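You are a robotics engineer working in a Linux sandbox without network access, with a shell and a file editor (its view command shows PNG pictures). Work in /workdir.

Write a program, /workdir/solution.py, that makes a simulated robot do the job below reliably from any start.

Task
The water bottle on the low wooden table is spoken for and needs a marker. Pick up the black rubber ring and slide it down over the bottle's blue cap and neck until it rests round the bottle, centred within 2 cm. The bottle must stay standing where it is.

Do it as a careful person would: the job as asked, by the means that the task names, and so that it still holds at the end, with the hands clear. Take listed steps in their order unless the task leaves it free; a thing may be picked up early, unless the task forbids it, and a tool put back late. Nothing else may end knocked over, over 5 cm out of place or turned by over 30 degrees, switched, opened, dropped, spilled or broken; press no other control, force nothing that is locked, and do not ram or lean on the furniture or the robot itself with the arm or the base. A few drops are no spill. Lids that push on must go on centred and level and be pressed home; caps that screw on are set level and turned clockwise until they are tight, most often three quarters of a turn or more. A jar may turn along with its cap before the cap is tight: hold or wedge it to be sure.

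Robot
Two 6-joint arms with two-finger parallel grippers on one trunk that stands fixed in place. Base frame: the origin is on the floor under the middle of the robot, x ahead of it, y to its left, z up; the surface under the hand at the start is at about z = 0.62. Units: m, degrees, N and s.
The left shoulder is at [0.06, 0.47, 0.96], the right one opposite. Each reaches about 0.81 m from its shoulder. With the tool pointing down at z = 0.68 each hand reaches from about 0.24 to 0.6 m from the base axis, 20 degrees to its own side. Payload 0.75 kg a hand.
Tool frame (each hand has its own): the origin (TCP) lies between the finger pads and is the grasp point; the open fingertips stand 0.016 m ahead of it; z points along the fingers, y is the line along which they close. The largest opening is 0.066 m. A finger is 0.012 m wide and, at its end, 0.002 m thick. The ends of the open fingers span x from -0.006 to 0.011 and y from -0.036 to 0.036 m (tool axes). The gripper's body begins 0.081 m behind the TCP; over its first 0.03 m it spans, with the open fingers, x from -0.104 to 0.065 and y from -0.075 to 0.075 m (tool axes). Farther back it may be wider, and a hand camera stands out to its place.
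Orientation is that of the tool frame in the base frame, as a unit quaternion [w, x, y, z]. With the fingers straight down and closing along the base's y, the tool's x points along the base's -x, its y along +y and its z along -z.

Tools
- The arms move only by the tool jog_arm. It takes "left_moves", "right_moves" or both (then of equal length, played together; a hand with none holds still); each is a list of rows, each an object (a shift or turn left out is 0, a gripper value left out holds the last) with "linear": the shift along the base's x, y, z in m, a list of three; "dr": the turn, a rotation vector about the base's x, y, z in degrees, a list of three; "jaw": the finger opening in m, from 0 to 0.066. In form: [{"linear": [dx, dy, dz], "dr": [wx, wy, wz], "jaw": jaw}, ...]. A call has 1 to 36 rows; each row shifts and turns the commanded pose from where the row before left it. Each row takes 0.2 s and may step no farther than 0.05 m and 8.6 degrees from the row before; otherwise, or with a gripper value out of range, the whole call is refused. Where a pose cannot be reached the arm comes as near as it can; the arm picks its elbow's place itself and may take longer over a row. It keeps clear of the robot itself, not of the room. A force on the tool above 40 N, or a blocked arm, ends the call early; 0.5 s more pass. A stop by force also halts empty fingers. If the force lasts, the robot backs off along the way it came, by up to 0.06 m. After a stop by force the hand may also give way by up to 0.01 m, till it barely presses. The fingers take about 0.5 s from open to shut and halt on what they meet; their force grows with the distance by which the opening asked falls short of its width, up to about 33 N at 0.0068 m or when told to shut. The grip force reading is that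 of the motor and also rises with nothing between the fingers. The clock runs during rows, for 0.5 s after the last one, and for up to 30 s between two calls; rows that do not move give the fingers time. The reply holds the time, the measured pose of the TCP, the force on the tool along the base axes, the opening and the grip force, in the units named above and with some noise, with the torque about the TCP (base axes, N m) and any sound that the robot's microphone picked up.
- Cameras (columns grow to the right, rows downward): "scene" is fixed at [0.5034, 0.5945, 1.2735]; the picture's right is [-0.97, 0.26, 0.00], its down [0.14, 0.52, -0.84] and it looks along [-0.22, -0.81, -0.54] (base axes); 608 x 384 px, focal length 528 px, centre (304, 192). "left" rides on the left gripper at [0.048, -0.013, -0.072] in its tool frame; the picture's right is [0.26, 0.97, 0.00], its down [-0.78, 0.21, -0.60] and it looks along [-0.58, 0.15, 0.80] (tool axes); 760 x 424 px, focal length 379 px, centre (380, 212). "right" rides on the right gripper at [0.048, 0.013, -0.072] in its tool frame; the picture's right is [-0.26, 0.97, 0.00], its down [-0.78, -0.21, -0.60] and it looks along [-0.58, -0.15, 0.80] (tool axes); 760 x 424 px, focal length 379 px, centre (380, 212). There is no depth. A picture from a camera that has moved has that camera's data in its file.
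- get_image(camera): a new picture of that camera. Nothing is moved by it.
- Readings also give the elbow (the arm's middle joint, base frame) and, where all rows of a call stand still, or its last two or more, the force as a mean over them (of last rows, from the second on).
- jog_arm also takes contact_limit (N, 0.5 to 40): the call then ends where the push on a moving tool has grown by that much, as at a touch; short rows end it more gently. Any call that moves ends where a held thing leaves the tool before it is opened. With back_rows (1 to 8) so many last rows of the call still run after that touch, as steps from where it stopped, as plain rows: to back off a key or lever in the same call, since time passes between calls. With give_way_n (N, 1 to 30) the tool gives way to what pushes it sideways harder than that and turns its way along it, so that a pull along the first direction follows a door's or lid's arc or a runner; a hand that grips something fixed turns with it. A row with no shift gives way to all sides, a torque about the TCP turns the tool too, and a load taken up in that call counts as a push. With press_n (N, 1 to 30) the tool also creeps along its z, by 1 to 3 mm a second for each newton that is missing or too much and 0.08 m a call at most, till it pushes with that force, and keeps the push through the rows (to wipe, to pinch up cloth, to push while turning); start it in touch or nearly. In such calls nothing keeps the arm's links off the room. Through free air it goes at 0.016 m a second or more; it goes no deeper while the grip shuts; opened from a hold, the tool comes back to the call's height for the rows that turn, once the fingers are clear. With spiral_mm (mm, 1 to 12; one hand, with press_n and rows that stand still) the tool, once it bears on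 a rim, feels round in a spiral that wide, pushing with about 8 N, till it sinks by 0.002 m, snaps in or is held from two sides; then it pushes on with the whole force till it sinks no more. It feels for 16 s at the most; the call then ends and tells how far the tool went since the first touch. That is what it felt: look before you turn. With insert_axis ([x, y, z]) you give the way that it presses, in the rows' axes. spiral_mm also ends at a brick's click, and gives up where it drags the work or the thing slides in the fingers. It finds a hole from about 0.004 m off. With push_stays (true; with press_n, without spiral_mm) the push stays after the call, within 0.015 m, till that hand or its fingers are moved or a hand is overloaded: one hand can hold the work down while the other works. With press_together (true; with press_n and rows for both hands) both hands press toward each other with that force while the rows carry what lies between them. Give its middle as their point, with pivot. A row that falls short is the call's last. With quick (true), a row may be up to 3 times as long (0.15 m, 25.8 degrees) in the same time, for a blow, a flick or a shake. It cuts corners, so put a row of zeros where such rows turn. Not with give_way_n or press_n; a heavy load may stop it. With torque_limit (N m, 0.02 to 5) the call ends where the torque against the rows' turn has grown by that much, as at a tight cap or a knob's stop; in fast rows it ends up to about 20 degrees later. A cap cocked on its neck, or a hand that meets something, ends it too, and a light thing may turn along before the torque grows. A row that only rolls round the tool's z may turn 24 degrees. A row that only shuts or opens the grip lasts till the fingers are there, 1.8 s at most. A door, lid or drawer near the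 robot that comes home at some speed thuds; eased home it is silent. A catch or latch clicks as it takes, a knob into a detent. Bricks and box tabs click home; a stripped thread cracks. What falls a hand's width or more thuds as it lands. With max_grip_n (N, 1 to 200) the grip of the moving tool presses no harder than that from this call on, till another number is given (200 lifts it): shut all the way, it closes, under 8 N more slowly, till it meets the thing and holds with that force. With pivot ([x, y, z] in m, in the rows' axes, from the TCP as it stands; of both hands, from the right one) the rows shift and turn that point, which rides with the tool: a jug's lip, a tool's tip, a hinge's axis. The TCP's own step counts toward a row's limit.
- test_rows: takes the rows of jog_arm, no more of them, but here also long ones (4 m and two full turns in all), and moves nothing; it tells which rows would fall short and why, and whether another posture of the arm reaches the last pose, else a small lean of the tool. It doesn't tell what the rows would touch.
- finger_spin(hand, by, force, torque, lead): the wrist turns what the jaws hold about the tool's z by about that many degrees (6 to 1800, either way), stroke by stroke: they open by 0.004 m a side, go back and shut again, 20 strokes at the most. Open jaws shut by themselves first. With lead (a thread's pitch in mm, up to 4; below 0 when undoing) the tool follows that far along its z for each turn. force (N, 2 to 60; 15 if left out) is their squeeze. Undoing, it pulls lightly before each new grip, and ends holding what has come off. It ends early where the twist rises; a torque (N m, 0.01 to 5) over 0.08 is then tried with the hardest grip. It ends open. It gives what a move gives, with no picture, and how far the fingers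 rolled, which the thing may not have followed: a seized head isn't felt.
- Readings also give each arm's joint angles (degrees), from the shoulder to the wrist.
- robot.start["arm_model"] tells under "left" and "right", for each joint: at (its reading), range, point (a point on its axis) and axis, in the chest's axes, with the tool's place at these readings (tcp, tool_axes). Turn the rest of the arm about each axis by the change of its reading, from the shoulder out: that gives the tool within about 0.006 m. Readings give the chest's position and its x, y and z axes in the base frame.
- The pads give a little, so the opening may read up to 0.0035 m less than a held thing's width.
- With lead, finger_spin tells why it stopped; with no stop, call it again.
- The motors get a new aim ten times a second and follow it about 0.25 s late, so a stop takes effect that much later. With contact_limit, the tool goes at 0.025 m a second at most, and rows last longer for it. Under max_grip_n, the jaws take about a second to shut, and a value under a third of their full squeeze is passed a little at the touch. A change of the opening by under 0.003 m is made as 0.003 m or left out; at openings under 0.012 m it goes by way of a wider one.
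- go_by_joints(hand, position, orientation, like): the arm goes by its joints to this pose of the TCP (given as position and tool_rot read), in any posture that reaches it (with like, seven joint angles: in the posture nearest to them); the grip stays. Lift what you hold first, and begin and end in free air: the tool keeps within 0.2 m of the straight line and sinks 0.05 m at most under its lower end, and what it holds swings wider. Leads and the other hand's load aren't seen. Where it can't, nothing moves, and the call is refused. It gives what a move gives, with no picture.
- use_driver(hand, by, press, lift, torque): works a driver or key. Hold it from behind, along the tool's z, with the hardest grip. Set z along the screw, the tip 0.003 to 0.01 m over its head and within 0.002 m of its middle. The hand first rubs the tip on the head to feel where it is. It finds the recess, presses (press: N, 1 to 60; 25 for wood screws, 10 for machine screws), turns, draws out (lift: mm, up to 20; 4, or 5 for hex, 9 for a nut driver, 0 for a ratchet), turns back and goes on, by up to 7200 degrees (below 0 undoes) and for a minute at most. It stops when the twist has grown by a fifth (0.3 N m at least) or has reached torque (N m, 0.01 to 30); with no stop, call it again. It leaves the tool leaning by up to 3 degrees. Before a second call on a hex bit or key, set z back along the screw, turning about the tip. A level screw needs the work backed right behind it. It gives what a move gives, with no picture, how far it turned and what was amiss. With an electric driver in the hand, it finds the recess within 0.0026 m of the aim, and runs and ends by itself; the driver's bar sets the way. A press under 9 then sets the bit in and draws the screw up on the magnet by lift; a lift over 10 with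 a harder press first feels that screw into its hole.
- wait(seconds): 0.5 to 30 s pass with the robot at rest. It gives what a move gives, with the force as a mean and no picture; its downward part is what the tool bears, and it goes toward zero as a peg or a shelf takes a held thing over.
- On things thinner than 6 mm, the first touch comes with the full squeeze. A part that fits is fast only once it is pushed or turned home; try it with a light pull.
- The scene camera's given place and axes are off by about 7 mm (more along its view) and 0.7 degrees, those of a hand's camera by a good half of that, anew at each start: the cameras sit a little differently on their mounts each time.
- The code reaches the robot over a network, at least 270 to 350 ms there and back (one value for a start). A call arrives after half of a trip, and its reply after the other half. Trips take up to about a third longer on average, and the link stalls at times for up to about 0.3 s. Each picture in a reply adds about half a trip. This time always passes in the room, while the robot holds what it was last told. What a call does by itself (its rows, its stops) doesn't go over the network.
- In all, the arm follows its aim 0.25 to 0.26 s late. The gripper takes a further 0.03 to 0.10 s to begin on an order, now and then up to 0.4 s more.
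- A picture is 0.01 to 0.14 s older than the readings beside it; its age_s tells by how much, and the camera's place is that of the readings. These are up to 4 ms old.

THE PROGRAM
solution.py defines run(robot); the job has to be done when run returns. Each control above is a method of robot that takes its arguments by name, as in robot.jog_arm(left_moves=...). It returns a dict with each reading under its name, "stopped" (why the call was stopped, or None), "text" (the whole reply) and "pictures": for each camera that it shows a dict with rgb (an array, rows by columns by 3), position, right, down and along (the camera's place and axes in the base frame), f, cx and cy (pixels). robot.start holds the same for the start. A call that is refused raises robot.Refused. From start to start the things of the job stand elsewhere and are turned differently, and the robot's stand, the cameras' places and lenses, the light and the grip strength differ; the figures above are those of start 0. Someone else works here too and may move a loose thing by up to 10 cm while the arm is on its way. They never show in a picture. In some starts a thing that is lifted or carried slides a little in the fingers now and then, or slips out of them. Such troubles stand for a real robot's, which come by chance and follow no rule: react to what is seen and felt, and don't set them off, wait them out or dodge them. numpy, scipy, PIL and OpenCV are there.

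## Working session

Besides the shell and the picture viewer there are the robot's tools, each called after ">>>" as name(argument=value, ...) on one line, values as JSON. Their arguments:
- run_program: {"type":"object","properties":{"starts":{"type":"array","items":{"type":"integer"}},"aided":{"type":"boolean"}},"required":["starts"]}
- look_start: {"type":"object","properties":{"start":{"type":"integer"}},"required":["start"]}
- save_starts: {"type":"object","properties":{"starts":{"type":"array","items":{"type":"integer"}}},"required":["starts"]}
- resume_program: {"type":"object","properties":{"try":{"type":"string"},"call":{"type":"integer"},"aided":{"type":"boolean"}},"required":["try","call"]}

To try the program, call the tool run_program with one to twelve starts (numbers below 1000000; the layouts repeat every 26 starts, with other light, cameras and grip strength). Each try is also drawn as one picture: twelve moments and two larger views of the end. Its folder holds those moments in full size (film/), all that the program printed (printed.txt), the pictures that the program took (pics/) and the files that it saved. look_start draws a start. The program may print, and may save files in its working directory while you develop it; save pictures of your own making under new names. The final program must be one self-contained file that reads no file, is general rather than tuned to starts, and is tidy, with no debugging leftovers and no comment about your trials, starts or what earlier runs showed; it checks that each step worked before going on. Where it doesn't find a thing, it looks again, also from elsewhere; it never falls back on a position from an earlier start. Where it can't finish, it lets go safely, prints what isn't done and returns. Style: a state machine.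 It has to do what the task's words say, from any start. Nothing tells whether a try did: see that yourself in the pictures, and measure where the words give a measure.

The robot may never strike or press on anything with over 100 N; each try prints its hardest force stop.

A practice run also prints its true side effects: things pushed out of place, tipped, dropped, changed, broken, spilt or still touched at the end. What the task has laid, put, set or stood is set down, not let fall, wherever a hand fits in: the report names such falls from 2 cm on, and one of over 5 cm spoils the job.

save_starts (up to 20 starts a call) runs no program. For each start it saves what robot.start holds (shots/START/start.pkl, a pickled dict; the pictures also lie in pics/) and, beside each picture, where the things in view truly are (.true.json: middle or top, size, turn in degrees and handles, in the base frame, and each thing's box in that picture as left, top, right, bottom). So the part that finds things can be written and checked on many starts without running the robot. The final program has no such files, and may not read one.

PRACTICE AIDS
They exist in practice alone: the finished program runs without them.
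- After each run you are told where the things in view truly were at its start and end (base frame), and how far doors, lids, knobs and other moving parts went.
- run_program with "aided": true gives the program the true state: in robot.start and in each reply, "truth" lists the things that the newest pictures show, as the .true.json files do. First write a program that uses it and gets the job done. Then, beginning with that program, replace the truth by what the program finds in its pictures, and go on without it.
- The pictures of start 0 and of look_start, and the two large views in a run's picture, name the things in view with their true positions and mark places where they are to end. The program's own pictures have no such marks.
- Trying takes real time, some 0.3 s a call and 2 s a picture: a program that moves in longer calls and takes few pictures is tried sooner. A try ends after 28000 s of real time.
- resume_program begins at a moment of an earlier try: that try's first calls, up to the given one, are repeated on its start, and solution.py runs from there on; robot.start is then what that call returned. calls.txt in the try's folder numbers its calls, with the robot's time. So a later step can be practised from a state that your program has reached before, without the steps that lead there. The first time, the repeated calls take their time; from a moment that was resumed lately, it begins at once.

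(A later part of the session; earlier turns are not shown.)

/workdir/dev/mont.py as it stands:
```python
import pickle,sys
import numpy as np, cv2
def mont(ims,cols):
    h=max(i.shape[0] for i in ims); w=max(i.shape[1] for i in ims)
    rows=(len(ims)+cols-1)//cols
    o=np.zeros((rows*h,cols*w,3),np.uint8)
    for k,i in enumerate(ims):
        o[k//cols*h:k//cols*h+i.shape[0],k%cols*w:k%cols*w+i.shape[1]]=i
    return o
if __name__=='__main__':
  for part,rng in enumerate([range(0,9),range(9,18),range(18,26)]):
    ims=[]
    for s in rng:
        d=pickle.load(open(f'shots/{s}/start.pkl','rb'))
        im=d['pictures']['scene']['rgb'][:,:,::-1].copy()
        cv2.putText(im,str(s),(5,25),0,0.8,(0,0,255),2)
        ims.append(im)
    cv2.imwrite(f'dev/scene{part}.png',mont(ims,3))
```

```bash
cd /workdir && cat src/c_plan.py && cat dev/tplan.py dev/tsee.py
```

```text
# ------------------------------------------------------------------ kinematics and planning

class Linkage:
    """An arm's kinematics. Joints: pan, shoulder, elbow (0 is straight), roll, pitch, twist."""

    FLANGE = np.array([[0.0, 0.0, 1.0], [0.0, 1.0, 0.0], [-1.0, 0.0, 0.0]])
    READINGS = [0, 1, 3, 4, 5, 6]

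    def __init__(self, start, side):
        model = start["arm_model"][side]
        points = np.array(model["point"])
        shoulder, elbow, wrist = points[1], points[3], points[5]
        self.shoulder = shoulder + start["chest position"]
        self.upper = np.linalg.norm(elbow - shoulder)
        self.fore = np.linalg.norm(wrist - elbow)
        self.hand = np.linalg.norm(model["tcp"] - wrist)
        self.signs = np.array([-1, 1, 1, -1, 1, -1]) if side == "left" else np.ones(6)
        now = self.joints(model["tcp"] + np.array(start["chest position"]), np.transpose(model["tool_axes"]))
        crank = now[1] - model["at"][1]
        self.zero = np.array([0, crank, -crank, 0, 0, 0])
        limits = np.array(model["range"])[self.READINGS] + self.zero[:, None]
        self.low = np.maximum(limits[:, 0], [-120, -60, 14, -120, 11, -170])
        self.high = np.minimum(limits[:, 1], [120, 120, 150, 120, 122, 170])

    def from_readings(self, angles):
        return np.array(angles)[self.READINGS] * self.signs + self.zero

    def pose(self, q):
        """Position and axes of the tool."""
        forearm = turn("z", q[0]) @ turn("y", q[1] + q[2] - 90)
        axes = forearm @ turn("x", q[3]) @ turn("y", q[4]) @ turn("x", q[5]) @ self.FLANGE
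        return self.elbow(q) + self.fore * forearm[:, 0] + self.hand * axes[:, 2], axes

    def elbow(self, q):
        pan, lean = np.radians(q[..., 0]), np.radians(q[..., 1])
        way = np.stack([np.cos(pan) * np.sin(lean), np.sin(pan) * np.sin(lean), np.cos(lean)], -1)
        return self.shoulder + self.upper * way

    def joints(self, position, axes):
        """Joint angles for one or many tool poses; the elbow is straight where they are out of reach."""
        x, y, z = np.moveaxis(position - self.hand * axes[..., 2] - self.shoulder, -1, 0)
        cosine = (x * x + y * y + z * z - self.upper ** 2 - self.fore ** 2) / (2 * self.upper * self.fore)
        bend = np.arccos(np.clip(cosine, -1, 1))
        lean = np.arctan2(np.hypot(x, y), z) - np.arctan2(
            self.fore * np.sin(bend), self.upper + self.fore * np.cos(bend))
        pan, lean, bend = np.degrees([np.arctan2(y, x), lean, bend])
        m = turn("y", 90 - lean - bend) @ turn("z", -pan) @ axes @ self.FLANGE.T
        wrist = np.degrees([np.arctan2(m[..., 1, 0], -m[..., 2, 0]), np.arccos(np.clip(m[..., 0, 0], -1, 1)),
                            np.arctan2(m[..., 0, 1], m[..., 0, 2])])
        return np.stack([pan, lean, bend, *wrist], -1)

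    def margin(self, q):
        """How far the joint that is nearest to the end of its range is from it."""
        return np.minimum(q - self.low, self.high - q).min(-1)

    def bearing(self, point):
        """The heading from the shoulder to a point."""
        return np.degrees(np.arctan2(point[1] - self.shoulder[1], point[0] - self.shoulder[0]))


# Balls that cover the hand (tool x, y, z, radius) and the bottle (depth under the cap's rim, radius).
HAND_BALLS = np.array(
    [(0.052, 0, -0.076, 0.024), (-0.080, 0, -0.108, 0.034), (-0.045, 0, -0.120, 0.025),
     (0, 0, -0.085, 0.033), (0, 0, -0.120, 0.038), (0, 0, -0.160, 0.043), (0, 0, -0.200, 0.040)]
    + [(x, side * y, z, r) for side in (-1, 1) for x, y, z, r in
       [(0, 0.030, -0.005, 0.016), (0.014, 0.045, -0.045, 0.020), (-0.014, 0.045, -0.045, 0.020),
        (0, 0.032, -0.085, 0.030), (0.008, 0.062, -0.085, 0.022), (-0.008, 0.062, -0.085, 0.022)]])
FOREARM_BALLS = np.array([(0.12, 0.036), (0.25, 0.036), (0.38, 0.036), (0.52, 0.030), (0.68, 0.026)])
BOTTLE_BALLS = np.array([(0.010, 0.018), (0.030, 0.018), (0.050, 0.021), (0.070, 0.026), (0.090, 0.030),
                         (0.115, 0.031), (0.140, 0.031), (0.165, 0.031), (0.190, 0.031), (0.215, 0.031)])
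PLATE_FRONT, PLATE_Z = 0.18, (0.78, 0.84)  # the robot's mounting plate

TILTS = np.arange(-30.0, 36.0, 2.5)
SWINGS = np.arange(-150.0, 151.0, 15.0)  # headings of the tool, counted from the arm's bearing
STANDOFFS = np.array([0.0, 0.05, 0.10])  # how far from the bottle the way down begins
RELAY_COST = 4.5

Approach = namedtuple("Approach", "cost yaw tilt top")
Plan = namedtuple("Plan", "cost side pick spot put")


def pose_margins(linkage, tips, axes, cap):
    """For many poses: the joints' margin and the arm's distances from the bottle and from the plate."""
    tcp = tips - axes @ TIP
    q = linkage.joints(tcp, axes)
    wrist = (tcp - linkage.hand * axes[..., 2])[..., None, :]
    hand = tcp[..., None, :] + HAND_BALLS[:, :3] @ np.swapaxes(axes, -1, -2)
    balls = np.concatenate([hand, wrist + FOREARM_BALLS[:, :1] * (linkage.elbow(q)[..., None, :] - wrist)], -2)
    radii = np.r_[HAND_BALLS[:, 3], FOREARM_BALLS[:, 1]]
    x, y, z = np.moveaxis(balls, -1, 0)
    aside = (x - cap[0]) ** 2 + (y - cap[1]) ** 2
    bottle = np.min([np.sqrt(aside + (z - CAP_Z + depth) ** 2) - r for depth, r in BOTTLE_BALLS], 0)
    plate = np.hypot(np.maximum(x - PLATE_FRONT, 0), z - np.clip(z, *PLATE_Z))
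    return linkage.margin(q), (bottle - radii).min(-1), (plate - radii).min(-1)


def shortfall(value, least, wanted):
    """A cost that is 0 from the wanted value on, 1 at the least value and infinite below that."""
    return np.where(value < least, np.inf, np.clip((wanted - value) / (wanted - least), 0, None) ** 2)


def table_approaches(linkage, spot, cap, swings=SWINGS):
    """For each tilt, the best way down to a spot on the table."""
    yaws = linkage.bearing(spot) + swings
    axes = attitude(*np.meshgrid(yaws, TILTS))[:, :, None, None]
    hover = spot - HOVER * axes[..., 2]
    top = hover + STANDOFFS[:, None, None] * unit((spot - cap) * [1, 1, 0])
    top[..., 2] = TRAVEL_Z
    low = spot + np.array([[0.0], [0.5]]) * (hover - spot)
    high = hover + np.linspace(0, 1, 6)[:, None] * (top - hover)
    joint, bottle, plate = (
        np.minimum(a.min(-1), b.min(-1) - allowance) for a, b, allowance in zip(
            pose_margins(linkage, low, axes, cap), pose_margins(linkage, high, axes, cap), (0, 0.01, 0)))
    cost = (2 * shortfall(joint, 1.0, 5.0) + 12 * shortfall(bottle, 0.004, 0.045) + 3 * shortfall(plate, 0.02, 0.05)
            + (TILTS[:, None, None] / 25) ** 2 + (swings[:, None] / 100) ** 2 + 4 * STANDOFFS)
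    best = [np.unravel_index(c.argmin(), c.shape) for c in cost]
    return [Approach(cost[i, j, k], yaws[j], TILTS[i], top[i, j, k, 0]) for i, (j, k) in enumerate(best)]


def cap_approaches(linkage, cap):
    """For each tilt, the best heading with which to come down on the cap."""
    yaws = linkage.bearing(cap) + SWINGS
    axes = attitude(*np.meshgrid(yaws, TILTS))[:, :, None]
    ends = np.array([cap, [cap[0], cap[1], TRAVEL_Z]])
    joint, _, plate = (m.min(-1) for m in pose_margins(linkage, ends, axes, cap))
    cost = (2 * shortfall(joint, 3.0, 12.0) + 3 * shortfall(plate, 0.02, 0.05)
            + (np.maximum(TILTS, 0)[:, None] / 12) ** 2 + (SWINGS / 100) ** 2)
    return [Approach(c.min(), yaws[c.argmin()], tilt, ends[1]) for c, tilt in zip(cost, TILTS)]


def best_pair(picks, puts):
    """The ring stays level only if it is put down with the tilt that it was picked up with."""
    return min(((a.cost + b.cost, a, b) for a, b in zip(picks, puts)), key=lambda option: option[0])


def make_plan(linkages, ring, cap, free_spots):
    """The easiest next move: to the cap, or first to a free spot from which the cap is easier."""
    picks = {side: table_approaches(linkage, ring, cap) for side, linkage in linkages.items()}
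    puts = {side: cap_approaches(linkage, cap) for side, linkage in linkages.items()}
    plans = []
    for side in linkages:
        cost, pick, put = best_pair(picks[side], puts[side])
        plans.append(Plan(cost, side, pick, None, put))
    easiest_pick = min(pick.cost for side in linkages for pick in picks[side])
    if min(plan.cost for plan in plans) > easiest_pick + RELAY_COST:
        for spot in free_spots:
            ways = {side: table_approaches(linkage, spot, cap, SWINGS[8:13:2]) for side, linkage in linkages.items()}
            onward = min(best_pair(ways[side], puts[side])[0] for side in linkages)
            for side in linkages:
                cost, pick, put = best_pair(picks[side], ways[side])
                cost += onward - put.cost / 2 + RELAY_COST + np.linalg.norm(spot - ring)
                plans.append(Plan(cost, side, pick, spot, put))
    return min((plan for plan in plans if np.isfinite(plan.cost)), key=lambda plan: plan.cost, default=None)


import pickle,json,time
exec(open('src/a_base.py').read()); exec(open('src/c_plan.py').read())
np.set_printoptions(precision=3,suppress=True,linewidth=200)
for s in range(26):
    st=pickle.load(open(f'shots/{s}/start.pkl','rb'))
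    th={t['name']:np.array(t['centre']) for t in json.load(open(f'shots/{s}/pics/000_scene.true.json'))['things']}
    r,b=th['rubber sealing ring'],th['water bottle']; b[2]=CAP_Z
    L={k:Linkage(st,k) for k in ('left','right')}
    spots=[np.array([x,y,RING_Z]) for x in np.arange(0.3,0.5,0.03) for y in np.arange(-0.2,0.3,0.03)]
    t=time.time(); p=make_plan(L,r,b,spots); t=time.time()-t
    if p is None: print(s,None); continue
    l=L[p.side]; ax=attitude(p.pick.yaw,p.pick.tilt); hov=r-HOVER*ax[:,2]
    m=pose_margins(l,np.array([r,hov]+[hov+f*(p.pick.top-hov) for f in (.25,.5,.75,1)]),ax,b)
    print(f'{s:2d} {t:.1f}s cost {p.cost:.1f} {p.side:5s} pick c{p.pick.cost:.1f} swing {p.pick.yaw-l.bearing(r):.0f} tilt {p.pick.tilt} off {np.linalg.norm((p.pick.top-hov)[:2]):.2f} jm {m[0].min():.1f} clr',(m[1]*1000).round(),f'plate {m[2].min():.2f} put c{p.put.cost:.1f} swing {p.put.yaw-l.bearing(b if p.spot is None else p.spot):.0f}',p.spot, l.zero[1].round(2))
import pickle,json,time,sys,glob
exec(open('src/a_base.py').read()); exec(open('src/b_see.py').read().replace("return MAP[best].copy() if","global SC; s2=score.copy(); s2[max(0,best[0]-20):best[0]+20,max(0,best[1]-20):best[1]+20]=0; SC=(round(score[best],2),round(s2.max(),2))\n    return MAP[best].copy() if").replace("    return np.array([place[0], place[1], CAP_Z])","    global MF; MF=sorted(round(float(f[0]),2) for f in found)\n    return np.array([place[0], place[1], CAP_Z])"))
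np.set_printoptions(precision=3,suppress=True,linewidth=200)
for d in sorted(glob.glob('shots/*'),key=lambda d:int(d[6:])):
    st=pickle.load(open(f'{d}/start.pkl','rb'))
    th={t['name']:np.array(t['centre']) for t in json.load(open(f'{d}/pics/000_scene.true.json'))['things']}
    r,b=th['rubber sealing ring'],th['water bottle']; out=''
    for cam in ('scene','left','right'):
        v=View(st['pictures'][cam]); t=time.time(); R=find_ring(v); C=find_cap(v); t=time.time()-t
        f=lambda a,b: '     -     ' if a is None else '%5.0f %5.0f'%tuple((a-b)[:2]*1000)
        out+=f' | {cam[0]} ring {f(R,r)} {float(SC[0]):.2f} {float(SC[1]):.2f} cap {f(C,b)} {MF}'
        if cam=='scene' and R is not None: out+=f' spots {len(find_free_spots([v],R))}'
    print(d[6:],out)
```

```bash
cd /workdir && cat dev/lib0.py && cat dev/e7.py && cat dev/e8.py
```

```text
import numpy as np, cv2, time, pickle, json
from scipy.spatial.transform import Rotation as Rot
np.set_printoptions(precision=4, suppress=True, linewidth=200)
DOWN = np.diag([-1.0, 1.0, -1.0])
def qR(q): return Rot.from_quat([q[1], q[2], q[3], q[0]]).as_matrix()
def rv(v): return Rot.from_rotvec(np.radians(v)).as_matrix()
def rlog(R): return np.degrees(Rot.from_matrix(R).as_rotvec())
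def ori(yaw, tilt=0.0):
    return rv([0, 0, yaw]) @ rv([0, -tilt, 0]) @ DOWN
class H:
    def __init__(s, robot, side):
        s.robot, s.side = robot, side
        s.r = robot.start
        s.cp, s.cR = s.p.copy(), s.R.copy()
        s.log = []
    @property
    def p(s): return np.array(s.r[s.side + '_position'])
    @property
    def R(s): return qR(s.r[s.side + '_tool_rot'])
    def truth(s, name):
        for t in s.r.get('truth', []):
            if name in t['name']: return t
    def show(s, tag='', tr=False):
        r = s.r; k = s.side
        print(tag, 't', r['clock'], 'p', s.p, 'cmd-p', (s.cp - s.p) * 1000, 'dR', rlog(s.cR @ s.R.T).round(1), 'F', r[k + '_ft_force'], 'op', r[k + '_opening'], 'g', r[k + '_grasp_force'], 'stop', r['stopped'], *[(t['centre'], t['tilt']) for t in (s.truth('ring'), s.truth('bottle')) if tr and t])
        for n in (('ring', 'bottle') if 0 else ()):
            t = s.truth(n)
            if t: print('      ', n, t['centre'], t['size'], 'tilt', t['tilt'], 'yaw', t['yaw'], t['foot_top_z'])
    def rows(s, rows, **kw):
        s.r = s.robot.jog_arm(**{s.side + '_moves': rows}, **kw)
        return s.r
    def go(s, p=None, R=None, step=0.03, jaw=None, hold=0, **kw):
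        p = s.cp if p is None else np.array(p, float); R = s.cR if R is None else R
        d = p - s.cp; w = rlog(R @ s.cR.T)
        n = int(max(1, np.ceil(np.linalg.norm(d) / step), np.ceil(np.linalg.norm(w) / 7)))
        row = {'linear': (d / n).tolist(), 'dr': (w / n).tolist()}
        if jaw is not None: row['jaw'] = jaw
        s.cp, s.cR = p, R
        return s.rows([row] * n + [{'linear': [0, 0, 0]}] * hold, **kw)
    def pic(s, cam):
        r = s.robot.get_image(camera=cam)
        s.r = {**s.r, **r}
        return r['pictures'][cam]

def Rx(a): c, s = np.cos(a), np.sin(a); return np.array([[1,0,0],[0,c,-s],[0,s,c]])
def Ry(a): c, s = np.cos(a), np.sin(a); return np.array([[c,0,s],[0,1,0],[-s,0,c]])
def Rz(a): c, s = np.cos(a), np.sin(a); return np.array([[c,-s,0],[s,c,0],[0,0,1]])
class Kin:
    """q = pan, upper arm from vertical, elbow, roll, pitch, twist (radians)"""
    F = np.array([[0,0,1.],[0,1,0],[-1,0,0]])
    def __init__(s, start, side):
        m = start['arm_model'][side]
        P = np.array(m['point']); s.sh = P[1] + start['chest position']
        s.l1 = np.linalg.norm(P[3]-P[1]); s.l2 = np.linalg.norm(P[5]-P[3]); s.l3 = np.linalg.norm(m['tcp']-P[5])
    def fk(s, q):
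        A = Rz(q[0]); e = s.sh + A @ Ry(q[1]) @ [0,0,s.l1]
        B = A @ Ry(q[1]+q[2]-np.pi/2); w = e + B[:,0]*s.l2
        R = B @ Rx(q[3]) @ Ry(q[4]) @ Rx(q[5]) @ s.F
        return w + R[:,2]*s.l3, R
    def ik(s, p, R):
        w = p - R[:,2]*s.l3 - s.sh
        d = np.linalg.norm(w)
        c = (d*d - s.l1**2 - s.l2**2)/(2*s.l1*s.l2)
        if abs(c) > 1: return None
        q2 = np.arccos(c); q0 = np.arctan2(w[1], w[0])
        q1 = np.arctan2(np.hypot(w[0], w[1]), w[2]) - np.arctan2(s.l2*np.sin(q2), s.l1+s.l2*c)
        M = (Rz(q0) @ Ry(q1+q2-np.pi/2)).T @ R @ s.F.T
        return np.array([q0,q1,q2,np.arctan2(M[1,0],-M[2,0]),np.arccos(M[0,0]),np.arctan2(M[0,1],M[0,2])])

from scipy.optimize import least_squares
from scipy import ndimage as ndi
class S(H):
    def __init__(s, robot, side):
        super().__init__(robot, side)
        s.k = Kin(START, side)
        s.sg = np.array([-1,1,1,-1,1,-1.]) if side=='left' else np.ones(6)
        s.qc = s.q.copy()
        s.cp, s.cR = s.k.fk(s.qc)
        s.mid = np.radians([0,-0.75,-1.0,0,0.6,0]); s.half = np.radians([0.14,1.25,0.42,0.1,0.2,0.1])
        s.dir = np.zeros(6)
    @property
    def qraw(s):
        a = np.array(s.r[s.side+'_joint angles'])[[0,1,3,4,5,6]]*s.sg + [0,11.23,-11.23,0,0,0]
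        return np.radians(a)
    @property
    def q(s):
        q = s.qraw; p,_ = s.k.fk(q)
        J = np.array([(s.k.fk(q+1e-5*e)[0]-p)/1e-5 for e in np.eye(6)]).T
        return q + J.T @ np.linalg.solve(J@J.T + 0.01*np.eye(3), s.p-p)
    def pose(s): return s.k.fk(s.q)
    def goq(s, qc, **kw):
        p,R = s.k.fk(qc); q0 = s.q
        s.go(p,R,**kw); s.qc = qc
        q = s.q; d = q-q0; lag = qc-q
        moved = np.abs(d) > np.radians(0.15)
        s.dir = np.where(moved, np.sign(d), s.dir)
        s.mid = np.where(moved, s.mid + 0.6*(lag - np.sign(d)*s.half - s.mid), s.mid)
    def step(s, p, R, **kw):
        qt = s.k.ik(np.array(p), R); q = s.q; e = qt-q
        lag = s.qc - q
        want = s.mid + np.sign(e)*s.half
        pass
        qc = np.where(np.abs(e) > np.radians(0.04), qt + want, s.qc)
        s.goq(qc, **kw)
    def servo(s, p, R, n=4, tol=0.0004, **kw):
        for i in range(n):
            s.step(p, R, **kw)
            pp, RR = s.pose()
            print('   servo', ((p-pp)*1000).round(2), rlog(R@RR.T).round(2), 'lag', np.degrees(s.qc-s.q).round(2), s.r[s.side+'_ft_force'], s.r['stopped'])
            if np.linalg.norm(p-pp) < tol: break

def camR(pic): return np.array([pic['right'], pic['down'], pic['along']]).T
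def rays(pic, uv):
    uv = np.atleast_2d(uv)
    return np.c_[(uv[:,0]+0.5-pic['cx'])/pic['f'], (uv[:,1]+0.5-pic['cy'])/pic['f'], np.ones(len(uv))]
START = {'arm_model': {'left': {'at': [14.72, -21.2, 0.0, 110.42, -0.03, 91.26, 14.7], 'range': [[-175.0, 175.0], [-104.0, 70.0], [0.0, 0.0], [2.0, 178.0], [-175.0, 175.0], [-105.0, 126.0], [-175.0, 175.0]], 'point': [[0.06, 0.47, -0.0481], [0.06, 0.47, 0.0], [0.06, 0.47, 0.0], [0.0088, 0.4835, 0.3012], [0.2022, 0.4326, 0.304], [0.2989, 0.4072, 0.3053], [0.2981, 0.4075, 0.2006]], 'axis': [[0.0, 0.0, -1.0], [0.2541, 0.9672, 0.0], [0.0, 0.0, 0.0], [0.2541, 0.9672, 0.0], [-0.9671, 0.2541, -0.0137], [0.2541, 0.9672, 0.0005], [0.0079, -0.0026, 1.0]], 'slides': [False, False, False, False, False, False, False], 'tcp': [0.2974, 0.4077, 0.1056], 'tool_axes': [[-1.0, -0.0004, 0.0071], [-0.0004, 1.0, 0.0026], [-0.0071, 0.0026, -1.0]]}, 'right': {'at': [58.2, 47.82, 0.0, 35.43, 0.04, 97.69, 58.12], 'range': [[-175.0, 175.0], [-104.0, 70.0], [0.0, 0.0], [2.0, 178.0], [-175.0, 175.0], [-105.0, 126.0], [-175.0, 175.0]], 'point': [[0.06, -0.47, -0.048], [0.06, -0.47, 0.0], [0.06, -0.47, 0.0], [0.1982, -0.2471, 0.1573], [0.3029, -0.0783, 0.1808], [0.3552, 0.0061, 0.1925], [0.3543, 0.0047, 0.0878]], 'axis': [[0.0, 0.0, 1.0], [-0.8499, 0.527, 0.0], [0.0, 0.0, 0.0], [-0.8499, 0.527, 0.0], [0.5233, 0.844, 0.1175], [-0.8499, 0.5269, 0.0007], [-0.0093, -0.0136, -0.9999]], 'slides': [False, False, False, False, False, False, False], 'tcp': [0.3535, 0.0034, -0.0072], 'tool_axes': [[-1.0, -0.0007, 0.0085], [-0.0008, 0.9999, -0.0136], [-0.0085, -0.0136, -0.9999]]}}, 'chest position': [0, 0, 0.96]}
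def ringfit(pic, uv0, n0=None):
    g = pic['rgb'][:,:,0].astype(np.float32)
    lab,n = ndi.label(g<45)
    best=min(range(1,n+1), key=lambda i: np.linalg.norm(np.array(ndi.center_of_mass(lab==i))[::-1]-uv0) if (lab==i).sum()>200 else 1e9)
    m=(lab==best); ys,xs=np.nonzero(m); c=np.array([xs.mean(),ys.mean()]); 
    out=[];inn=[]
    gs=ndi.gaussian_filter(g,0.6)
    for a in np.linspace(0,2*np.pi,120,endpoint=False):
        r=np.arange(0,90,0.1); d=np.array([np.cos(a),np.sin(a)]); P=c+r[:,None]*d
        mm=ndi.map_coordinates(m.astype(float),P.T[::-1],order=1)>0.5; v=ndi.map_coordinates(gs,P.T[::-1],order=3)
        if not mm.any(): continue
        i0,i1=np.nonzero(mm)[0][[0,-1]]
        dv=np.gradient(v)
        for i,sg,L in ((i0,-1,inn),(i1,1,out)):
            j=np.argmax(sg*dv[i-30:i+30]); L.append(P[i-30+j])
    ro,ri=rays(pic,np.array(out)),rays(pic,np.array(inn))
    Rc=camR(pic); n0=Rc.T@[0,0,1]
    def res(x):
        n=Rot.from_rotvec([x[3],x[4],0]).apply(n0); C=x[:3]
        def rad(r,h):
            X=r*((C@n+h)/(r@n))[:,None]-C-h*n; return X
        a,b=rad(ro,.0025),rad(ro,-.0025); d=b-a; t=np.clip(-(a*d).sum(1)/(d*d).sum(1),0,1)
        e1=np.linalg.norm(a+t[:,None]*d,axis=1)-0.018
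        e2=np.maximum(np.linalg.norm(rad(ri,.0025),axis=1),np.linalg.norm(rad(ri,-.0025),axis=1))-x[5]
        return np.r_[e1,e2]*1000
    z=0.018*pic['f']/np.linalg.norm(np.array(out)-c,axis=1).max()
    f=least_squares(res,np.r_[rays(pic,c)[0]*z,0,0,0.013],x_scale=[.001]*3+[.02,.02,.001],loss='soft_l1',f_scale=0.1)
    x=f.x; n=Rot.from_rotvec([x[3],x[4],0]).apply(n0)
    print('cam',x[:3]*1000,'base',pic['position']+Rc@x[:3],'n',np.degrees(Rc@n)[:2],'ri',x[5],'rms',f.fun.std())
    return x[:3], n
def load(f):
    p=json.load(open(f+'.json')); p={k:np.array(v) for k,v in p.items()}; p['rgb']=cv2.imread(f+'.png')[:,:,::-1].copy(); return p

class T(S):
    def __init__(s, robot, side):
        super().__init__(robot, side)
        s.lag = np.radians([[-0.17,-1.8,-1.2,-0.3,0.3,-0.3],[0.17,0.5,-0.45,0.3,0.7,0.3]])
    def goq(s, qc, learn=True, **kw):
        p,R = s.k.fk(qc); q0 = s.q
        s.go(p,R,**kw); s.qc = qc
        if s.r['stopped']: print('STOP', s.r['stopped'])
        if not learn: return
        q = s.q; d = q-q0; lag = qc-q
        for j in range(6):
            if abs(d[j]) > np.radians(0.12):
                i = int(d[j] > 0); e = lag[j]-s.lag[i,j]
                s.lag[i,j] += 0.7*e
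                if abs(d[j]) > np.radians(3): s.lag[1-i,j] += 0.4*e
    def step(s, p, R, **kw):
        qt = s.k.ik(np.array(p), R); e = qt-s.q
        want = np.where(e>0, s.lag[1], s.lag[0])
        s.goq(np.where(np.abs(e) > np.radians([0.04,0.06,0.06,0.15,0.1,0.3]), qt + want, s.qc), **kw)
Y=np.array([0.9664,0.2061,0.1535])
TIP=np.array([3.05,-17.9,104.1])/1000
def pr(tag,pic,r):
    Rc=camR(pic); print(tag,r['C']*1000,'base',pic['position']+Rc@r['C'],'n',np.degrees(Rc@r['n'])[:2].round(1),{k:round(float(v),3) for k,v in r.items() if k not in 'Cn'})
def align(a,b):
    v=np.cross(a,b); return Rot.from_rotvec(v).as_matrix()
def run(robot):
    o = H(robot, 'right')
    o.go([0.35,-0.42,1.02], ori(0))
    h = T(robot, 'left'); h.r = o.r
    ring = np.array(h.truth('ring')['centre']); bot = np.array(h.truth('bottle')['centre'])
    R = R0 = ori(-55,5)
    h.step(np.array([0.346,0.05,0.95]), R, jaw=0.044)
    h.servo(ring+[0,0,0.06], R, n=2)
    rc = ring+[0.005,0.005,-0.012]; nb=np.array([0,0,1.])
    for dz in (0.02,0.010,0.007):
        pic = h.pic('left'); Rc = camR(pic)
        r=fit_ring(pic,Rc.T@(rc-pic['position']),Rc.T@nb,Y,0,reaches=(20,14,10,6,3,2)); pr('ring',pic,r)
        p,Rn = h.pose(); tip = pic['position']+Rc@TIP; rc = pic['position']+Rc@r['C']; nb = Rc@r['n']
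        if dz>0.015: R = align(np.array([0,0,1.]), nb)@R
        off = Rn.T@(tip-p) + [0.001,0,0]
        print('off',off, 'ring-tip', (rc-tip))
        h.servo(rc+nb*dz-R@off, R, tol=0.0007, n=3)
    for dz in (0.005,0.0035,0.002,0.0005):
        h.step(rc+nb*dz-R@off, R, learn=False, hold=1); h.show('down',True); p,_=h.pose(); print((p+R@off-rc)*1000)
    pic = h.pic('left'); Rc = camR(pic)
    r=fit_ring(pic,Rc.T@(rc-pic['position']),Rc.T@nb,Y,0); pr('ring',pic,r); print('ring-tip',Rc@(r['C']-TIP)*1000)
    h.go(jaw=0.032, hold=5); h.show('grip',True)
    pic=h.pic('left'); r=fit_ring(pic,r['C'],r['n'],Y,2); pr('ring',pic,r)
    p,_=h.pose()
    h.servo(p+[0,0,0.02], R, n=1); h.show('lift',True); 
    pic=h.pic('left'); r=fit_ring(pic,r['C'],r['n'],Y,2); pr('ring',pic,r)
    h.servo(np.array([ring[0],ring[1]+0.1,0.92]), R, n=1); h.show('lift',True); 
    pic=h.pic('left'); r=fit_ring(pic,r['C'],r['n'],Y,2); pr('ring',pic,r)
    R = rv([0,0,45])@R
    h.servo(np.array([bot[0],bot[1],0.90]), R, n=4); h.show('over',True); 
    pic=h.pic('left'); r=fit_ring(pic,r['C'],r['n'],Y,2); pr('ring',pic,r)
def run(robot):
    h = T(robot, 'left')
    h.lag = np.radians([[-0.2,-1.55,-0.98,-0.3,0.05,-0.3],[0.2,0.75,-0.5,0.3,0.4,0.3]])
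    h.qc = h.q + np.radians([-0.11,-1.41,-0.98,0.2,0.09,0.08]); h.cp,h.cR = h.k.fk(h.qc)
    p,R=h.pose()
    pic=h.pic('left'); Rc=camR(pic)
    ring=fit_ring(pic,np.array([2.5,-15.8,104.5])/1000,Rc.T@[0,0,1],Y,1,reaches=(10,6,3,2)); pr('ring',pic,ring)
    capb=np.array([0.420,0.4125,0.839]); n=np.array([0,0,1.])
    def look(first=False):
        nonlocal ring,capb,n
        pic=h.pic('left'); Rc=camR(pic)
        cap=fit_cap(pic,Rc.T@(capb-pic['position']),Rc.T@n,Y,reaches=(14,8,4,2) if first else (4,2)); pr('cap',pic,cap)
        if cap['good']>0.7: 
            capb=pic['position']+Rc@cap['C']
            if first: n=Rc@ring['n']
        d=capb-pic['position']-Rc@ring['C']
        print('cap-ring',(d-n*(d@n))*1000,d@n*1000, h.truth('ring')['centre'],h.truth('ring')['tilt'],h.truth('bottle')['centre'])
        return d
    for dz in (0.028,0.020,0.014,0.010,0.007,0.005,0.0035):
        d=look(dz>0.025)
        p,_=h.pose(); tgt=p+d
        h.servo(tgt+n*dz, R, n=1, hold=1)
    look()
    h.go(jaw=0.044,hold=6); h.show('open',True)
    look()
    print(h.truth('ring'))
```

```bash
cd /workdir && cat dev/vis0.py | head -150; ls runs/014_start11 runs/014_start11/pics runs/015_start11/pics runs/016_start11/pics runs/017_start11/pics; cat runs/014_start11/printed.txt | cut -c1-260
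```

```text
def project(pic, X):
    return X[..., :2] / X[..., 2:] * pic['f'] + [pic['cx'] - 0.5, pic['cy'] - 0.5]
def frame_of(n, y):
    ey = y - n * (y @ n); ey /= np.linalg.norm(ey)
    return np.c_[np.cross(ey, n), ey, n]
CH = 0.0012
RING_PROFILE = np.array([(0.0155 + a, b) for a in (-0.0025, 0.0025) for b in (-0.0025 + CH, 0.0025 - CH)] + [(0.0155 + a, b) for a in (-0.0025 + CH, 0.0025 - CH) for b in (-0.0025, 0.0025)]) * [0.992, 1]
PHI = np.linspace(0, 2 * np.pi, 90, endpoint=False)
def ring_outline(pic, C, A, sq=0.0, sx=0.0):
    u = np.c_[np.cos(PHI) * (1 + sx), np.sin(PHI) * (1 - sq)] @ A[:, :2].T
    mid = project(pic, C + 0.0155 * u)
    t = np.roll(mid, -1, 0) - np.roll(mid, 1, 0)
    nrm = np.c_[t[:, 1], -t[:, 0]] / np.linalg.norm(t, axis=1)[:, None]
    nrm *= np.sign(((mid - mid.mean(0)) * nrm).sum())
    P = project(pic, C + u[:, None] * RING_PROFILE[:, :1] + RING_PROFILE[:, 1:] * A[:, 2])
    s = (P * nrm[:, None]).sum(2); i = np.arange(len(PHI))
    return np.r_[P[i, s.argmax(1)], P[i, s.argmin(1)]], np.r_[nrm, -nrm]
def profiles(img, P, N, reach):
    s = np.arange(-reach - 2, reach + 2.01, 0.25)
    Q = (P[:, None] + s[:, None] * N[:, None]).astype(np.float32)
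    inside = ((Q > 0) & (Q < np.array(img.shape[1::-1]) - 1)).all((1, 2))
    return s, cv2.remap(img, Q[..., 0], Q[..., 1], cv2.INTER_CUBIC), inside
def peak(s, d):
    j = d[:, 8:-8].argmax(1) + 8; i = np.arange(len(d))
    a, b, c = d[i, j - 2], d[i, j], d[i, j + 2]
    off = np.clip(0.5 * (a - c) / np.minimum(a - 2 * b + c, -1e-6), -1, 1) * 0.5
    return s[j] + off, b, j
def fit_ring(pic, C, n, y, squash=False, reaches=(8, 4, 2), dbg=None):
    img = cv2.GaussianBlur(pic['rgb'].max(2).astype(np.float32), (0, 0), 0.6)
    A0 = frame_of(n, y); x = np.r_[C, 0, 0, 0, 0]
    def model(x): 
        return ring_outline(pic, x[:3], A0 @ Rot.from_rotvec([x[3], x[4], 0]).as_matrix(), x[5], x[6])
    for reach in reaches:
        P, N = model(x)
        s, v, ok = profiles(img, P, N, reach)
        o, g, j = peak(s, np.gradient(v, 0.25, axis=1)); i = np.arange(len(o))
        ok &= (v[i, j - 8] < 75) & (v[i, j + 8] > v[i, j - 8] + 30)
        E = P + o[:, None] * N
        def res(x): return np.r_[((model(x)[0] - E) * N).sum(1)[ok], x[5] * (1 if squash else 1e4), x[6] * (1 if squash == 2 else 1e4), x[3:5]]
        f = least_squares(res, x, x_scale=[.001] * 3 + [.02] * 4, loss='soft_l1', f_scale=0.3); x = f.x
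    r = f.fun[:-4]
    if dbg is not None: dbg.append((E[ok], model(x)[0]))
    return dict(C=x[:3], n=(A0 @ Rot.from_rotvec([x[3], x[4], 0]).as_matrix())[:, 2], sq=x[5], sx=x[6], good=(np.abs(r) < 0.8).sum() / len(ok), rms=r.std())
CAP_TOP, CAP_LOW, CAP_H = 0.0143, 0.0153, 0.0077
def cap_outline(pic, C, A, poly=True):
    k = np.repeat(np.arange(10), 6); w = np.tile(np.linspace(0.12, 0.88, 6), 10)[:, None]
    a = np.arange(11) * np.pi / 5; V = np.c_[np.cos(a), np.sin(a)] @ A[:, :2].T
    out = []
    for r, h in ((CAP_TOP, 0), (CAP_LOW, CAP_H)):
        c = project(pic, C - h * A[:, 2] + r * V); t = c[k + 1] - c[k]
        P = c[k] + w * t; N = np.c_[t[:, 1], -t[:, 0]] / np.linalg.norm(t, axis=1)[:, None]
        out.append((P, N * np.sign(((P - P.mean(0)) * N).sum())))
    facing = ((V[k] + V[k + 1]) / 2) @ (-C / np.linalg.norm(C))
    return np.r_[out[0][0], out[1][0]], np.r_[out[0][1], out[1][1]], np.r_[np.ones(60, bool), facing > 0.05]
def fit_cap(pic, C, n, y, reaches=(8, 4, 2), dbg=None, prior=5.0):
    img = cv2.GaussianBlur(pic['rgb'].astype(np.float32), (0, 0), 0.6)
    A0 = frame_of(n, y); best = None
    def model(x): return cap_outline(pic, x[:3], A0 @ Rot.from_rotvec([x[3], x[4], 0]).as_matrix() @ Rz(x[5]))
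    for yaw in np.radians([0, 12, 24]):
        x = np.r_[C, 0, 0, yaw]
        for reach in reaches:
            P, N, vis = model(x)
            s, v, ok = profiles(img, P, N, reach)
            d = np.gradient(v, 0.25, axis=1)
            sc = np.linalg.norm(d, axis=2)
            sc[:60] *= (d[:60, :, 2] - d[:60, :, 0] < 0); sc[60:] *= d[60:].sum(2) > 0
            o, g, j = peak(s, sc); i = np.arange(len(o))
            ok &= vis & (g > 8)
            ok[:60] &= (v[i, j - 8, 2] > v[i, j - 8, 0] + 12)[:60]
            ok[60:] &= (v[i, j + 8, 0] > 80)[60:]
            E = P + o[:, None] * N
            def res(x): return np.r_[((model(x)[0] - E) * N).sum(1)[ok], x[3:5] * prior]
            f = least_squares(res, x, x_scale=[.001] * 3 + [.02] * 3, loss='cauchy', f_scale=0.5 * max(1, reach / 3)); x = f.x
        r = f.fun[:-2]; good = (np.abs(r) < 0.6).sum() / vis.sum()
        if best is None or good > best['good']:
            best = dict(C=x[:3], n=(A0 @ Rot.from_rotvec([x[3], x[4], 0]).as_matrix())[:, 2], good=good, rms=np.median(np.abs(r)), dbg=(E[ok], model(x)[0][vis]))
    if dbg is not None: dbg.append(best['dbg'])
    del best['dbg']
    return best
def draw(pic, dbg, box=(280, 0, 500, 200), sc=3):
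    im = cv2.resize(pic['rgb'][box[1]:box[3], box[0]:box[2], ::-1], None, fx=sc, fy=sc, interpolation=cv2.INTER_CUBIC)
    for E, P in dbg:
        for pts, col in ((E, (0, 255, 0)), (P, (0, 0, 255))):
            for p in pts: cv2.circle(im, tuple(np.round((p - box[:2] + 0.5) * sc - 0.5).astype(int)), 1, col, -1)
    return im
runs/014_start11:
calls.txt
film
film.png
pics
printed.txt
solution.py

runs/014_start11/pics:
000_left.json
000_left.png
000_right.json
000_right.png
000_scene.json
000_scene.png
006_left.json
006_left.png
011_left.json
011_left.png
016_left.json
016_left.png
025_left.json
025_left.png
028_left.json
028_left.png
030_left.json
030_left.png
033_left.json
033_left.png
039_left.json
039_left.png

runs/015_start11/pics:
040_left.json
040_left.png
041_left.json
041_left.png
043_left.json
043_left.png
046_left.json
046_left.png
048_left.json
048_left.png
050_left.json
050_left.png
053_left.json
053_left.png
055_left.json
055_left.png
057_left.json
057_left.png
060_left.json
060_left.png

runs/016_start11/pics:
041_left.json
041_left.png
042_left.json
042_left.png
044_left.json
044_left.png
047_left.json
047_left.png
049_left.json
049_left.png
051_left.json
051_left.png
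054_left.json
054_left.png
056_left.json
056_left.png
058_left.json
058_left.png
061_left.json
061_left.png

runs/017_start11/pics:
069_left.json
069_left.png
075_left.json
075_left.png
081_left.json
081_left.png
087_left.json
087_left.png
088_scene.json
088_scene.png
093_left.json
093_left.png
095_left.json
095_left.png
   servo [ 2.9  -2.69  0.9 ] [-0.13 -0.24  0.21] lag [-0.24  0.83 -2.24  0.5   0.92 -0.61] [-9.8, 16.6, 7.5] None
   servo [-0.48  0.08  0.99] [-0.2   0.13 -0.1 ] lag [ 0.14  0.45 -1.57  0.14  0.79 -0.01] [-6.9, 11.4, 7.5] None
ring [ 11.2265 -49.2503 138.1564] base [0.3506 0.0147 0.6146] n [-0.2 -2.1] {'sq': -0.0, 'sx': -0.0, 'good': 1.0, 'rms': 0.253}
off [0.0057 0.002  0.0207] ring-tip [ 0.0041  0.0062 -0.0464]
   servo [ 1.85  0.14 -0.2 ] [ 0.31 -0.12  0.22] lag [ 0.17  0.84 -2.35  0.58  1.42 -0.52] [-12.2, 18.5, 8.3] None
   servo [-0.36  0.33  1.4 ] [0.38 0.01 0.12] lag [ 0.06  0.67 -2.31  0.73  1.83 -0.52] [-13.5, 19.3, 8.7] None
   servo [-1.48  2.66 -2.3 ] [-0.01  0.32  0.25] lag [-0.14 -1.7  -1.4   0.14  0.69 -0.12] [-5.3, 8.1, -3.7] None
ring [  4.2695 -35.418  118.7683] base [0.3507 0.014  0.615 ] n [ 0.3 -2.3] {'sq': 0.0, 'sx': 0.0, 'good': 1.0, 'rms': 0.27}
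off [0.0056 0.0019 0.0201] ring-tip [-0.0019  0.0036 -0.0225]
   servo [ 0.64 -0.5   0.25] [ 0.   -0.16 -0.26] lag [ 0.07  0.75 -1.83  0.29  0.82 -0.02] [-6.7, 10.8, 7.6] None
   servo [ 0.74 -0.22  1.24] [ 0.1  -0.1  -0.13] lag [ 0.09  0.63 -1.82  0.41  1.03 -0.12] [-2.7, 2.8, 5.4] None
   servo [ 0.65 -0.13  1.23] [ 0.12 -0.09 -0.13] lag [ 0.09  0.63 -1.81  0.4   1.12 -0.12] [-3.4, 2.7, 5.8] None
ring [  3.5364 -23.2353 110.2065] base [0.351  0.0135 0.6151] n [ 0.4 -2.3] {'sq': 0.0, 'sx': 0.0, 'good': 0.994, 'rms': 0.28}
off [0.0057 0.002  0.0207] ring-tip [ 0.0002  0.0005 -0.0081]
   servo [ 1.53 -1.96  2.12] [-0.07 -0.21 -0.14] lag [ 0.08  0.77 -2.25  0.4   1.24 -0.12] [-8.4, 14.2, 8.6] None
   servo [ 1.53 -1.96  2.12] [-0.07 -0.21 -0.14] lag [ 0.08  0.77 -2.25  0.4   1.24 -0.12] [-9.3, 12.9, 8.6] None
   servo [ 1.53 -1.96  2.12] [-0.07 -0.21 -0.14] lag [ 0.08  0.77 -2.25  0.4   1.24 -0.12] [-10.2, 14.2, 9.1] None
down t 24.5 p [0.3495 0.011  0.6386] cmd-p [ 5.4325 -5.274   2.2507] dR [-0.1 -0.5 -0.2] F [-11.3, 17.0, 9.5] op 0.044 g 0.2 stop None ([0.346, 0.005, 0.623], 0) ([0.42, 0.41, 0.733], 0)
[-1.9586  2.6383  2.5231]
down t 25.8 p [0.3495 0.0109 0.6368] cmd-p [ 5.3978 -5.1201  2.5443] dR [-0.1 -0.5 -0.2] F [-11.4, 17.1, 9.5] op 0.044 g 0.0 stop None ([0.346, 0.005, 0.623], 0) ([0.42, 0.41, 0.733], 0)
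[-1.9544  2.5343  0.7141]
down t 27.3 p [0.3495 0.0107 0.6356] cmd-p [ 5.363  -4.8662  2.238 ] dR [-0.1 -0.5 -0.2] F [-11.0, 17.2, 10.6] op 0.044 g 0.0 stop None ([0.346, 0.005, 0.623], 0) ([0.42, 0.41, 0.733], 0)
[-1.9739  2.3712 -0.4621]
down t 28.6 p [0.3498 0.0106 0.6345] cmd-p [ 5.0281 -4.712   1.8319] dR [-0.1 -0.5 -0.1] F [-12.1, 16.4, 11.9] op 0.044 g 0.1 stop None ([0.346, 0.005, 0.623], 0) ([0.42, 0.41, 0.733], 0)
[-1.6731  2.2575 -1.5432]
ring [  2.7417 -15.61   104.4484] base [0.351  0.0132 0.6152] n [ 0.4 -2.4] {'sq': 0.0, 'sx': 0.0, 'good': 0.978, 'rms': 0.307}
ring-tip [ 1.3124 -1.5128  1.2042]
grip t 31.2 p [0.3522 0.011  0.6347] cmd-p [ 2.6281 -5.112   1.6319] dR [-0.2 -0.1 -0. ] F [-5.4, 9.0, 9.3] op 0.0316 g 0.1 stop None ([0.348, 0.005, 0.623], 0) ([0.42, 0.41, 0.733], 0)
ring [  2.4286 -15.3486 100.9633] base [0.3519 0.0148 0.6178] n [ 1.4 -2.4] {'sq': 0.137, 'sx': -0.027, 'good': 0.911, 'rms': 0.336}
   servo [ 2.69 -3.29  7.41] [-0.47 -0.27  0.03] lag [ 0.14 -2.2  -1.    0.2   1.28 -0.32] [10.1, -19.0, -13.5] None
lift t 33.1 p [0.3495 0.0143 0.6473] cmd-p [  8.9503 -10.5614  25.1204] dR [-1.6 -1.2  0.4] F [10.1, -19.0, -13.5] op 0.0319 g 0.8 stop None ([0.346, 0.009, 0.635], 0) ([0.42, 0.41, 0.733], 0)
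ring [  2.6511 -16.7009 111.1223] base [0.3532 0.0155 0.6219] n [ 1.2 -2.6] {'sq': 0.047, 'sx': 0.074, 'good': 0.944, 'rms': 0.275}
   servo [-1.19  0.78 -1.2 ] [-0.17 -0.01  0.13] lag [ 0.06 -2.26 -0.24  0.12  0.62 -0.29] [7.4, -11.6, -4.0] None
lift t 36.6 p [0.3472 0.1042 0.9212] cmd-p [ 0.8231  0.3744 19.5154] dR [-1.3 -1.3  0.3] F [7.4, -11.6, -4.0] op 0.0319 g 1.1 stop None ([0.344, 0.1, 0.909], 1) ([0.42, 0.41, 0.733], 0)
ring [  2.8382 -17.7799 118.0731] base [0.3543 0.1031 0.8908] n [ 0.7 -1. ] {'sq': -0.015, 'sx': 0.127, 'good': 0.933, 'rms': 0.327}
   servo [-1.27  1.4  -9.62] [0.19 0.96 0.26] lag [ 0.23 -0.98 -0.01  0.28  0.09 -0.32] [9.9, -3.0, -1.1] None
   servo [ 1.16 -0.1   1.92] [-0.05 -0.61 -0.21] lag [ 0.17  0.8  -0.08  0.29 -0.04 -0.02] [1.2, -0.4, 6.0] None
   servo [ 1.4  -0.48  2.41] [-0.04 -0.43 -0.14] lag [ 0.13 -1.58 -0.33  0.27  0.05 -0.12] [10.6, -3.2, -5.8] None
   servo [-1.48  0.19 -0.71] [ 0.02  0.21 -0.24] lag [-0.11 -1.41 -0.98  0.2   0.09  0.08] [0.6, 1.4, -8.7] None
over t 43.7 p [0.4215 0.4098 0.9007] cmd-p [ 6.7478 -1.3481 13.8564] dR [-0.3 -2.3 -0.2] F [0.6, 1.4, -8.7] op 0.0319 g 0.6 stop None ([0.421, 0.409, 0.887], 1) ([0.42, 0.41, 0.733], 0)
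ring [  2.5772 -16.0663 106.6214] base [0.4216 0.4126 0.8795] n [ 0.7 -0.1] {'sq': 0.081, 'sx': 0.017, 'good': 0.861, 'rms': 0.407}
```

View /workdir/start0/pics/000_scene.png

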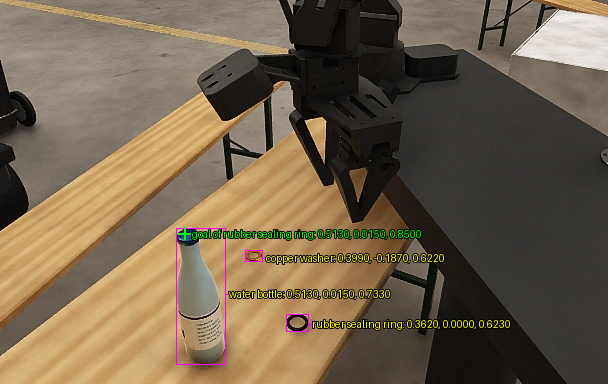

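```bash
cd /workdir && cat runs/014_start11/calls.txt | cut -c1-150 | head -50; cat runs/014_start11/pics/006_left.json; cat runs/015_start11/printed.txt | grep -v servo | cut -c1-220
```

```text
1 3.7 s jog_arm
2 7.2 s jog_arm
3 10.1 s jog_arm
4 11.4 s jog_arm
5 11.8 s get_image
6 13.1 s jog_arm
7 14.2 s jog_arm
8 15.3 s jog_arm
9 15.7 s get_image
10 17.2 s jog_arm
11 18.3 s jog_arm
12 19.4 s jog_arm
13 19.8 s get_image
14 21.1 s jog_arm
15 22.1 s jog_arm
16 23.3 s jog_arm
17 24.5 s jog_arm
18 25.8 s jog_arm
19 27.3 s jog_arm
20 28.6 s jog_arm
21 28.9 s get_image
22 31.2 s jog_arm
23 31.5 s get_image
24 33.1 s jog_arm
25 33.5 s get_image
26 36.6 s jog_arm
27 37.0 s get_image
28 40.4 s jog_arm
29 41.5 s jog_arm
30 42.6 s jog_arm
31 43.7 s jog_arm
32 44.0 s get_image
{"position": [0.303, 0.0432, 0.7508], "right": [0.6441, 0.7647, -0.0173], "down": [0.5799, -0.4734, 0.663], "along": [0.4988, -0.4371, -0.7484], "f": 379.1, "cx": 380.0, "cy": 212.0, "age_s": 0.098}ring [  2.5338 -15.838  105.0496] base [0.4208 0.4126 0.8806] n [ 0.5 -0.1] {'sq': 0.095, 'sx': 0.0, 'good': 0.85, 'rms': 0.417}
ring [  2.5515 -15.8774 105.2599] base [0.4209 0.4126 0.8805] n [0.3 0. ] {'sq': 0.092, 'sx': 0.0, 'good': 0.861, 'rms': 0.42}
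cap [  3.6612 -42.1384 128.2278] base [0.4158 0.4136 0.8459] n [ 1.7 -2. ] {'good': 0.857, 'rms': 0.137}
cap-ring [-4.1057 -0.239   0.1069] -34.659003277360306 [0.421, 0.409, 0.887] 1 [0.42, 0.41, 0.733]
ring [  2.5285 -15.8228 105.0687] base [0.4165 0.4127 0.8711] n [ 0.2 -0.2] {'sq': 0.095, 'sx': 0.0, 'good': 0.839, 'rms': 0.41}
cap [  3.3449 -33.1278 124.0588] base [0.4158 0.4136 0.8454] n [ 1.5 -1.8] {'good': 0.845, 'rms': 0.112}
cap-ring [ 0.0298  0.0103 -0.0037] -25.703320585393854 [0.417, 0.409, 0.877] 1 [0.42, 0.41, 0.733]
ring [  2.4723 -15.579  103.8203] base [0.4157 0.4125 0.8658] n [ 1.5 -0.7] {'sq': 0.107, 'sx': 0.0, 'good': 0.828, 'rms': 0.582}
cap [  3.2535 -28.7357 119.412 ] base [0.4158 0.4134 0.8454] n [ 1.9 -1.9] {'good': 0.798, 'rms': 0.128}
cap-ring [ 0.7428  0.2137 -0.0167] -20.40047590670096 [0.417, 0.409, 0.871] 1 [0.42, 0.41, 0.733]
ring [  2.4335 -15.485  103.2727] base [0.4157 0.4125 0.8572] n [ 1.7 -0.9] {'sq': 0.114, 'sx': 0.0, 'good': 0.8, 'rms': 0.553}
cap [  3.2788 -23.1695 113.3569] base [0.4163 0.4134 0.8446] n [ 0.6 -0.9] {'good': 0.571, 'rms': 0.121}
cap-ring [ 1.0218  0.5408 -0.0125] -12.65335610384653 [0.417, 0.409, 0.862] 1 [0.42, 0.41, 0.733]
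ring [  2.3935 -15.3689 102.5401] base [0.4148 0.4127 0.8538] n [ 2.8 -1.4] {'sq': 0.123, 'sx': 0.0, 'good': 0.833, 'rms': 0.551}
cap [  2.8467 -20.1769 110.7062] base [0.4164 0.4134 0.8445] n [0.2 0.5] {'good': 0.512, 'rms': 0.123}
cap-ring [ 1.8121  0.3363 -0.0422] -9.305711311533974 [0.416, 0.409, 0.858] 0 [0.42, 0.41, 0.733]
ring [  2.3159 -15.193  101.5496] base [0.4153 0.4128 0.8522] n [ 3.4 -1.7] {'sq': 0.134, 'sx': 0.0, 'good': 0.761, 'rms': 0.49}
cap [  2.554  -19.3283 108.0399] base [0.4163 0.4132 0.8446] n [-0.3 -1.6] {'good': 0.488, 'rms': 0.148}
cap-ring [ 1.2639  0.2942 -0.0275] -7.684561539214946 [0.417, 0.41, 0.855] 0 [0.42, 0.41, 0.733]
ring [  2.3606 -15.2948 102.0909] base [0.4168 0.4135 0.849 ] n [ 2.7 -1.8] {'sq': 0.133, 'sx': 0.0, 'good': 0.722, 'rms': 0.494}
cap [  1.9796 -18.8131 105.9384] base [0.4166 0.4132 0.8438] n [-1.  -2.1] {'good': 0.422, 'rms': 0.176}
cap-ring [-0.2766 -0.3124 -0.0034] -4.484137585107838 [0.419, 0.41, 0.853] 1 [0.42, 0.41, 0.733]
ring [  2.405  -15.3337 102.3805] base [0.4188 0.4131 0.8499] n [ 2.1 -1.3] {'sq': 0.126, 'sx': 0.0, 'good': 0.661, 'rms': 0.6}
cap [  2.5141 -20.6045 104.9383] base [0.4165 0.413  0.8445] n [-0.  -0.7] {'good': 0.56, 'rms': 0.133}
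cap-ring [-2.1584 -0.2545  0.0533] -5.441655137487507 [0.42, 0.41, 0.854] 1 [0.42, 0.41, 0.733]
open t 62.5 p [0.4206 0.4107 0.8678] cmd-p [ 4.2999  0.5297 11.1287] dR [-0.2 -1.7  0.1] F [2.5, 0.1, 0.6] op 0.044 g 0.1 stop None ([0.422, 0.41, 0.848], 12) ([0.42, 0.41, 0.733], 0)
ring [  2.2088 -18.7356 112.8603] base [0.4232 0.4135 0.8398] n [11.2 -1.2] {'sq': -0.022, 'sx': 0.0, 'good': 0.7, 'rms': 0.668}
cap [  2.509  -20.9299 104.8683] base [0.4163 0.4131 0.8444] n [-5.6 -1.1] {'good': 0.524, 'rms': 0.331}
cap-ring [-7.0127 -0.2024  0.1976] 4.417989239468157 [0.422, 0.41, 0.848] 12 [0.42, 0.41, 0.733]
{'name': 'rubber sealing ring', 'centre': [0.422, 0.41, 0.848], 'size': [0.036, 0.036, 0.005], 'yaw': -160.0, 'tilt': 12, 'foot_top_z': [0.841, 0.856]}
```

```bash
cd /workdir && cat dev/m.py dev/zz.py; python3 dev/m.py 3 runs/014_start11/pics/{006,011,025,028,033,039}_left.png runs/015_start11/pics/{043,050,060}_left.png
```

```text
import sys,cv2
sys.path.insert(0,'/workdir/dev')
from mont import mont
cols=int(sys.argv[1]); ims=[]
for f in sys.argv[2:]:
    im=cv2.imread(f); cv2.putText(im,'/'.join(f.split('/')[-3::2]),(5,im.shape[0]-8),0,0.55,(0,255,255),1); ims.append(im)
cv2.imwrite('/workdir/dev/m.png',mont(ims,cols))
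import sys,cv2,numpy as np
sys.path.insert(0,'/workdir/dev')
from mont import mont
# zz.py cols x0 y0 x1 y1 scale gamma files
cols,x0,y0,x1,y1=map(int,sys.argv[1:6]); sc=float(sys.argv[6]); g=float(sys.argv[7]); ims=[]
for f in sys.argv[8:]:
    im=cv2.imread(f)[y0:y1,x0:x1]; im=(255*(im/255.)**g).astype('uint8')
    im=cv2.resize(im,None,fx=sc,fy=sc,interpolation=cv2.INTER_CUBIC)
    cv2.putText(im,'/'.join(f.split('/')[-3::2]),(5,im.shape[0]-8),0,0.45,(0,255,255),1); ims.append(im)
cv2.imwrite('/workdir/dev/z.png',mont(ims,cols))
```

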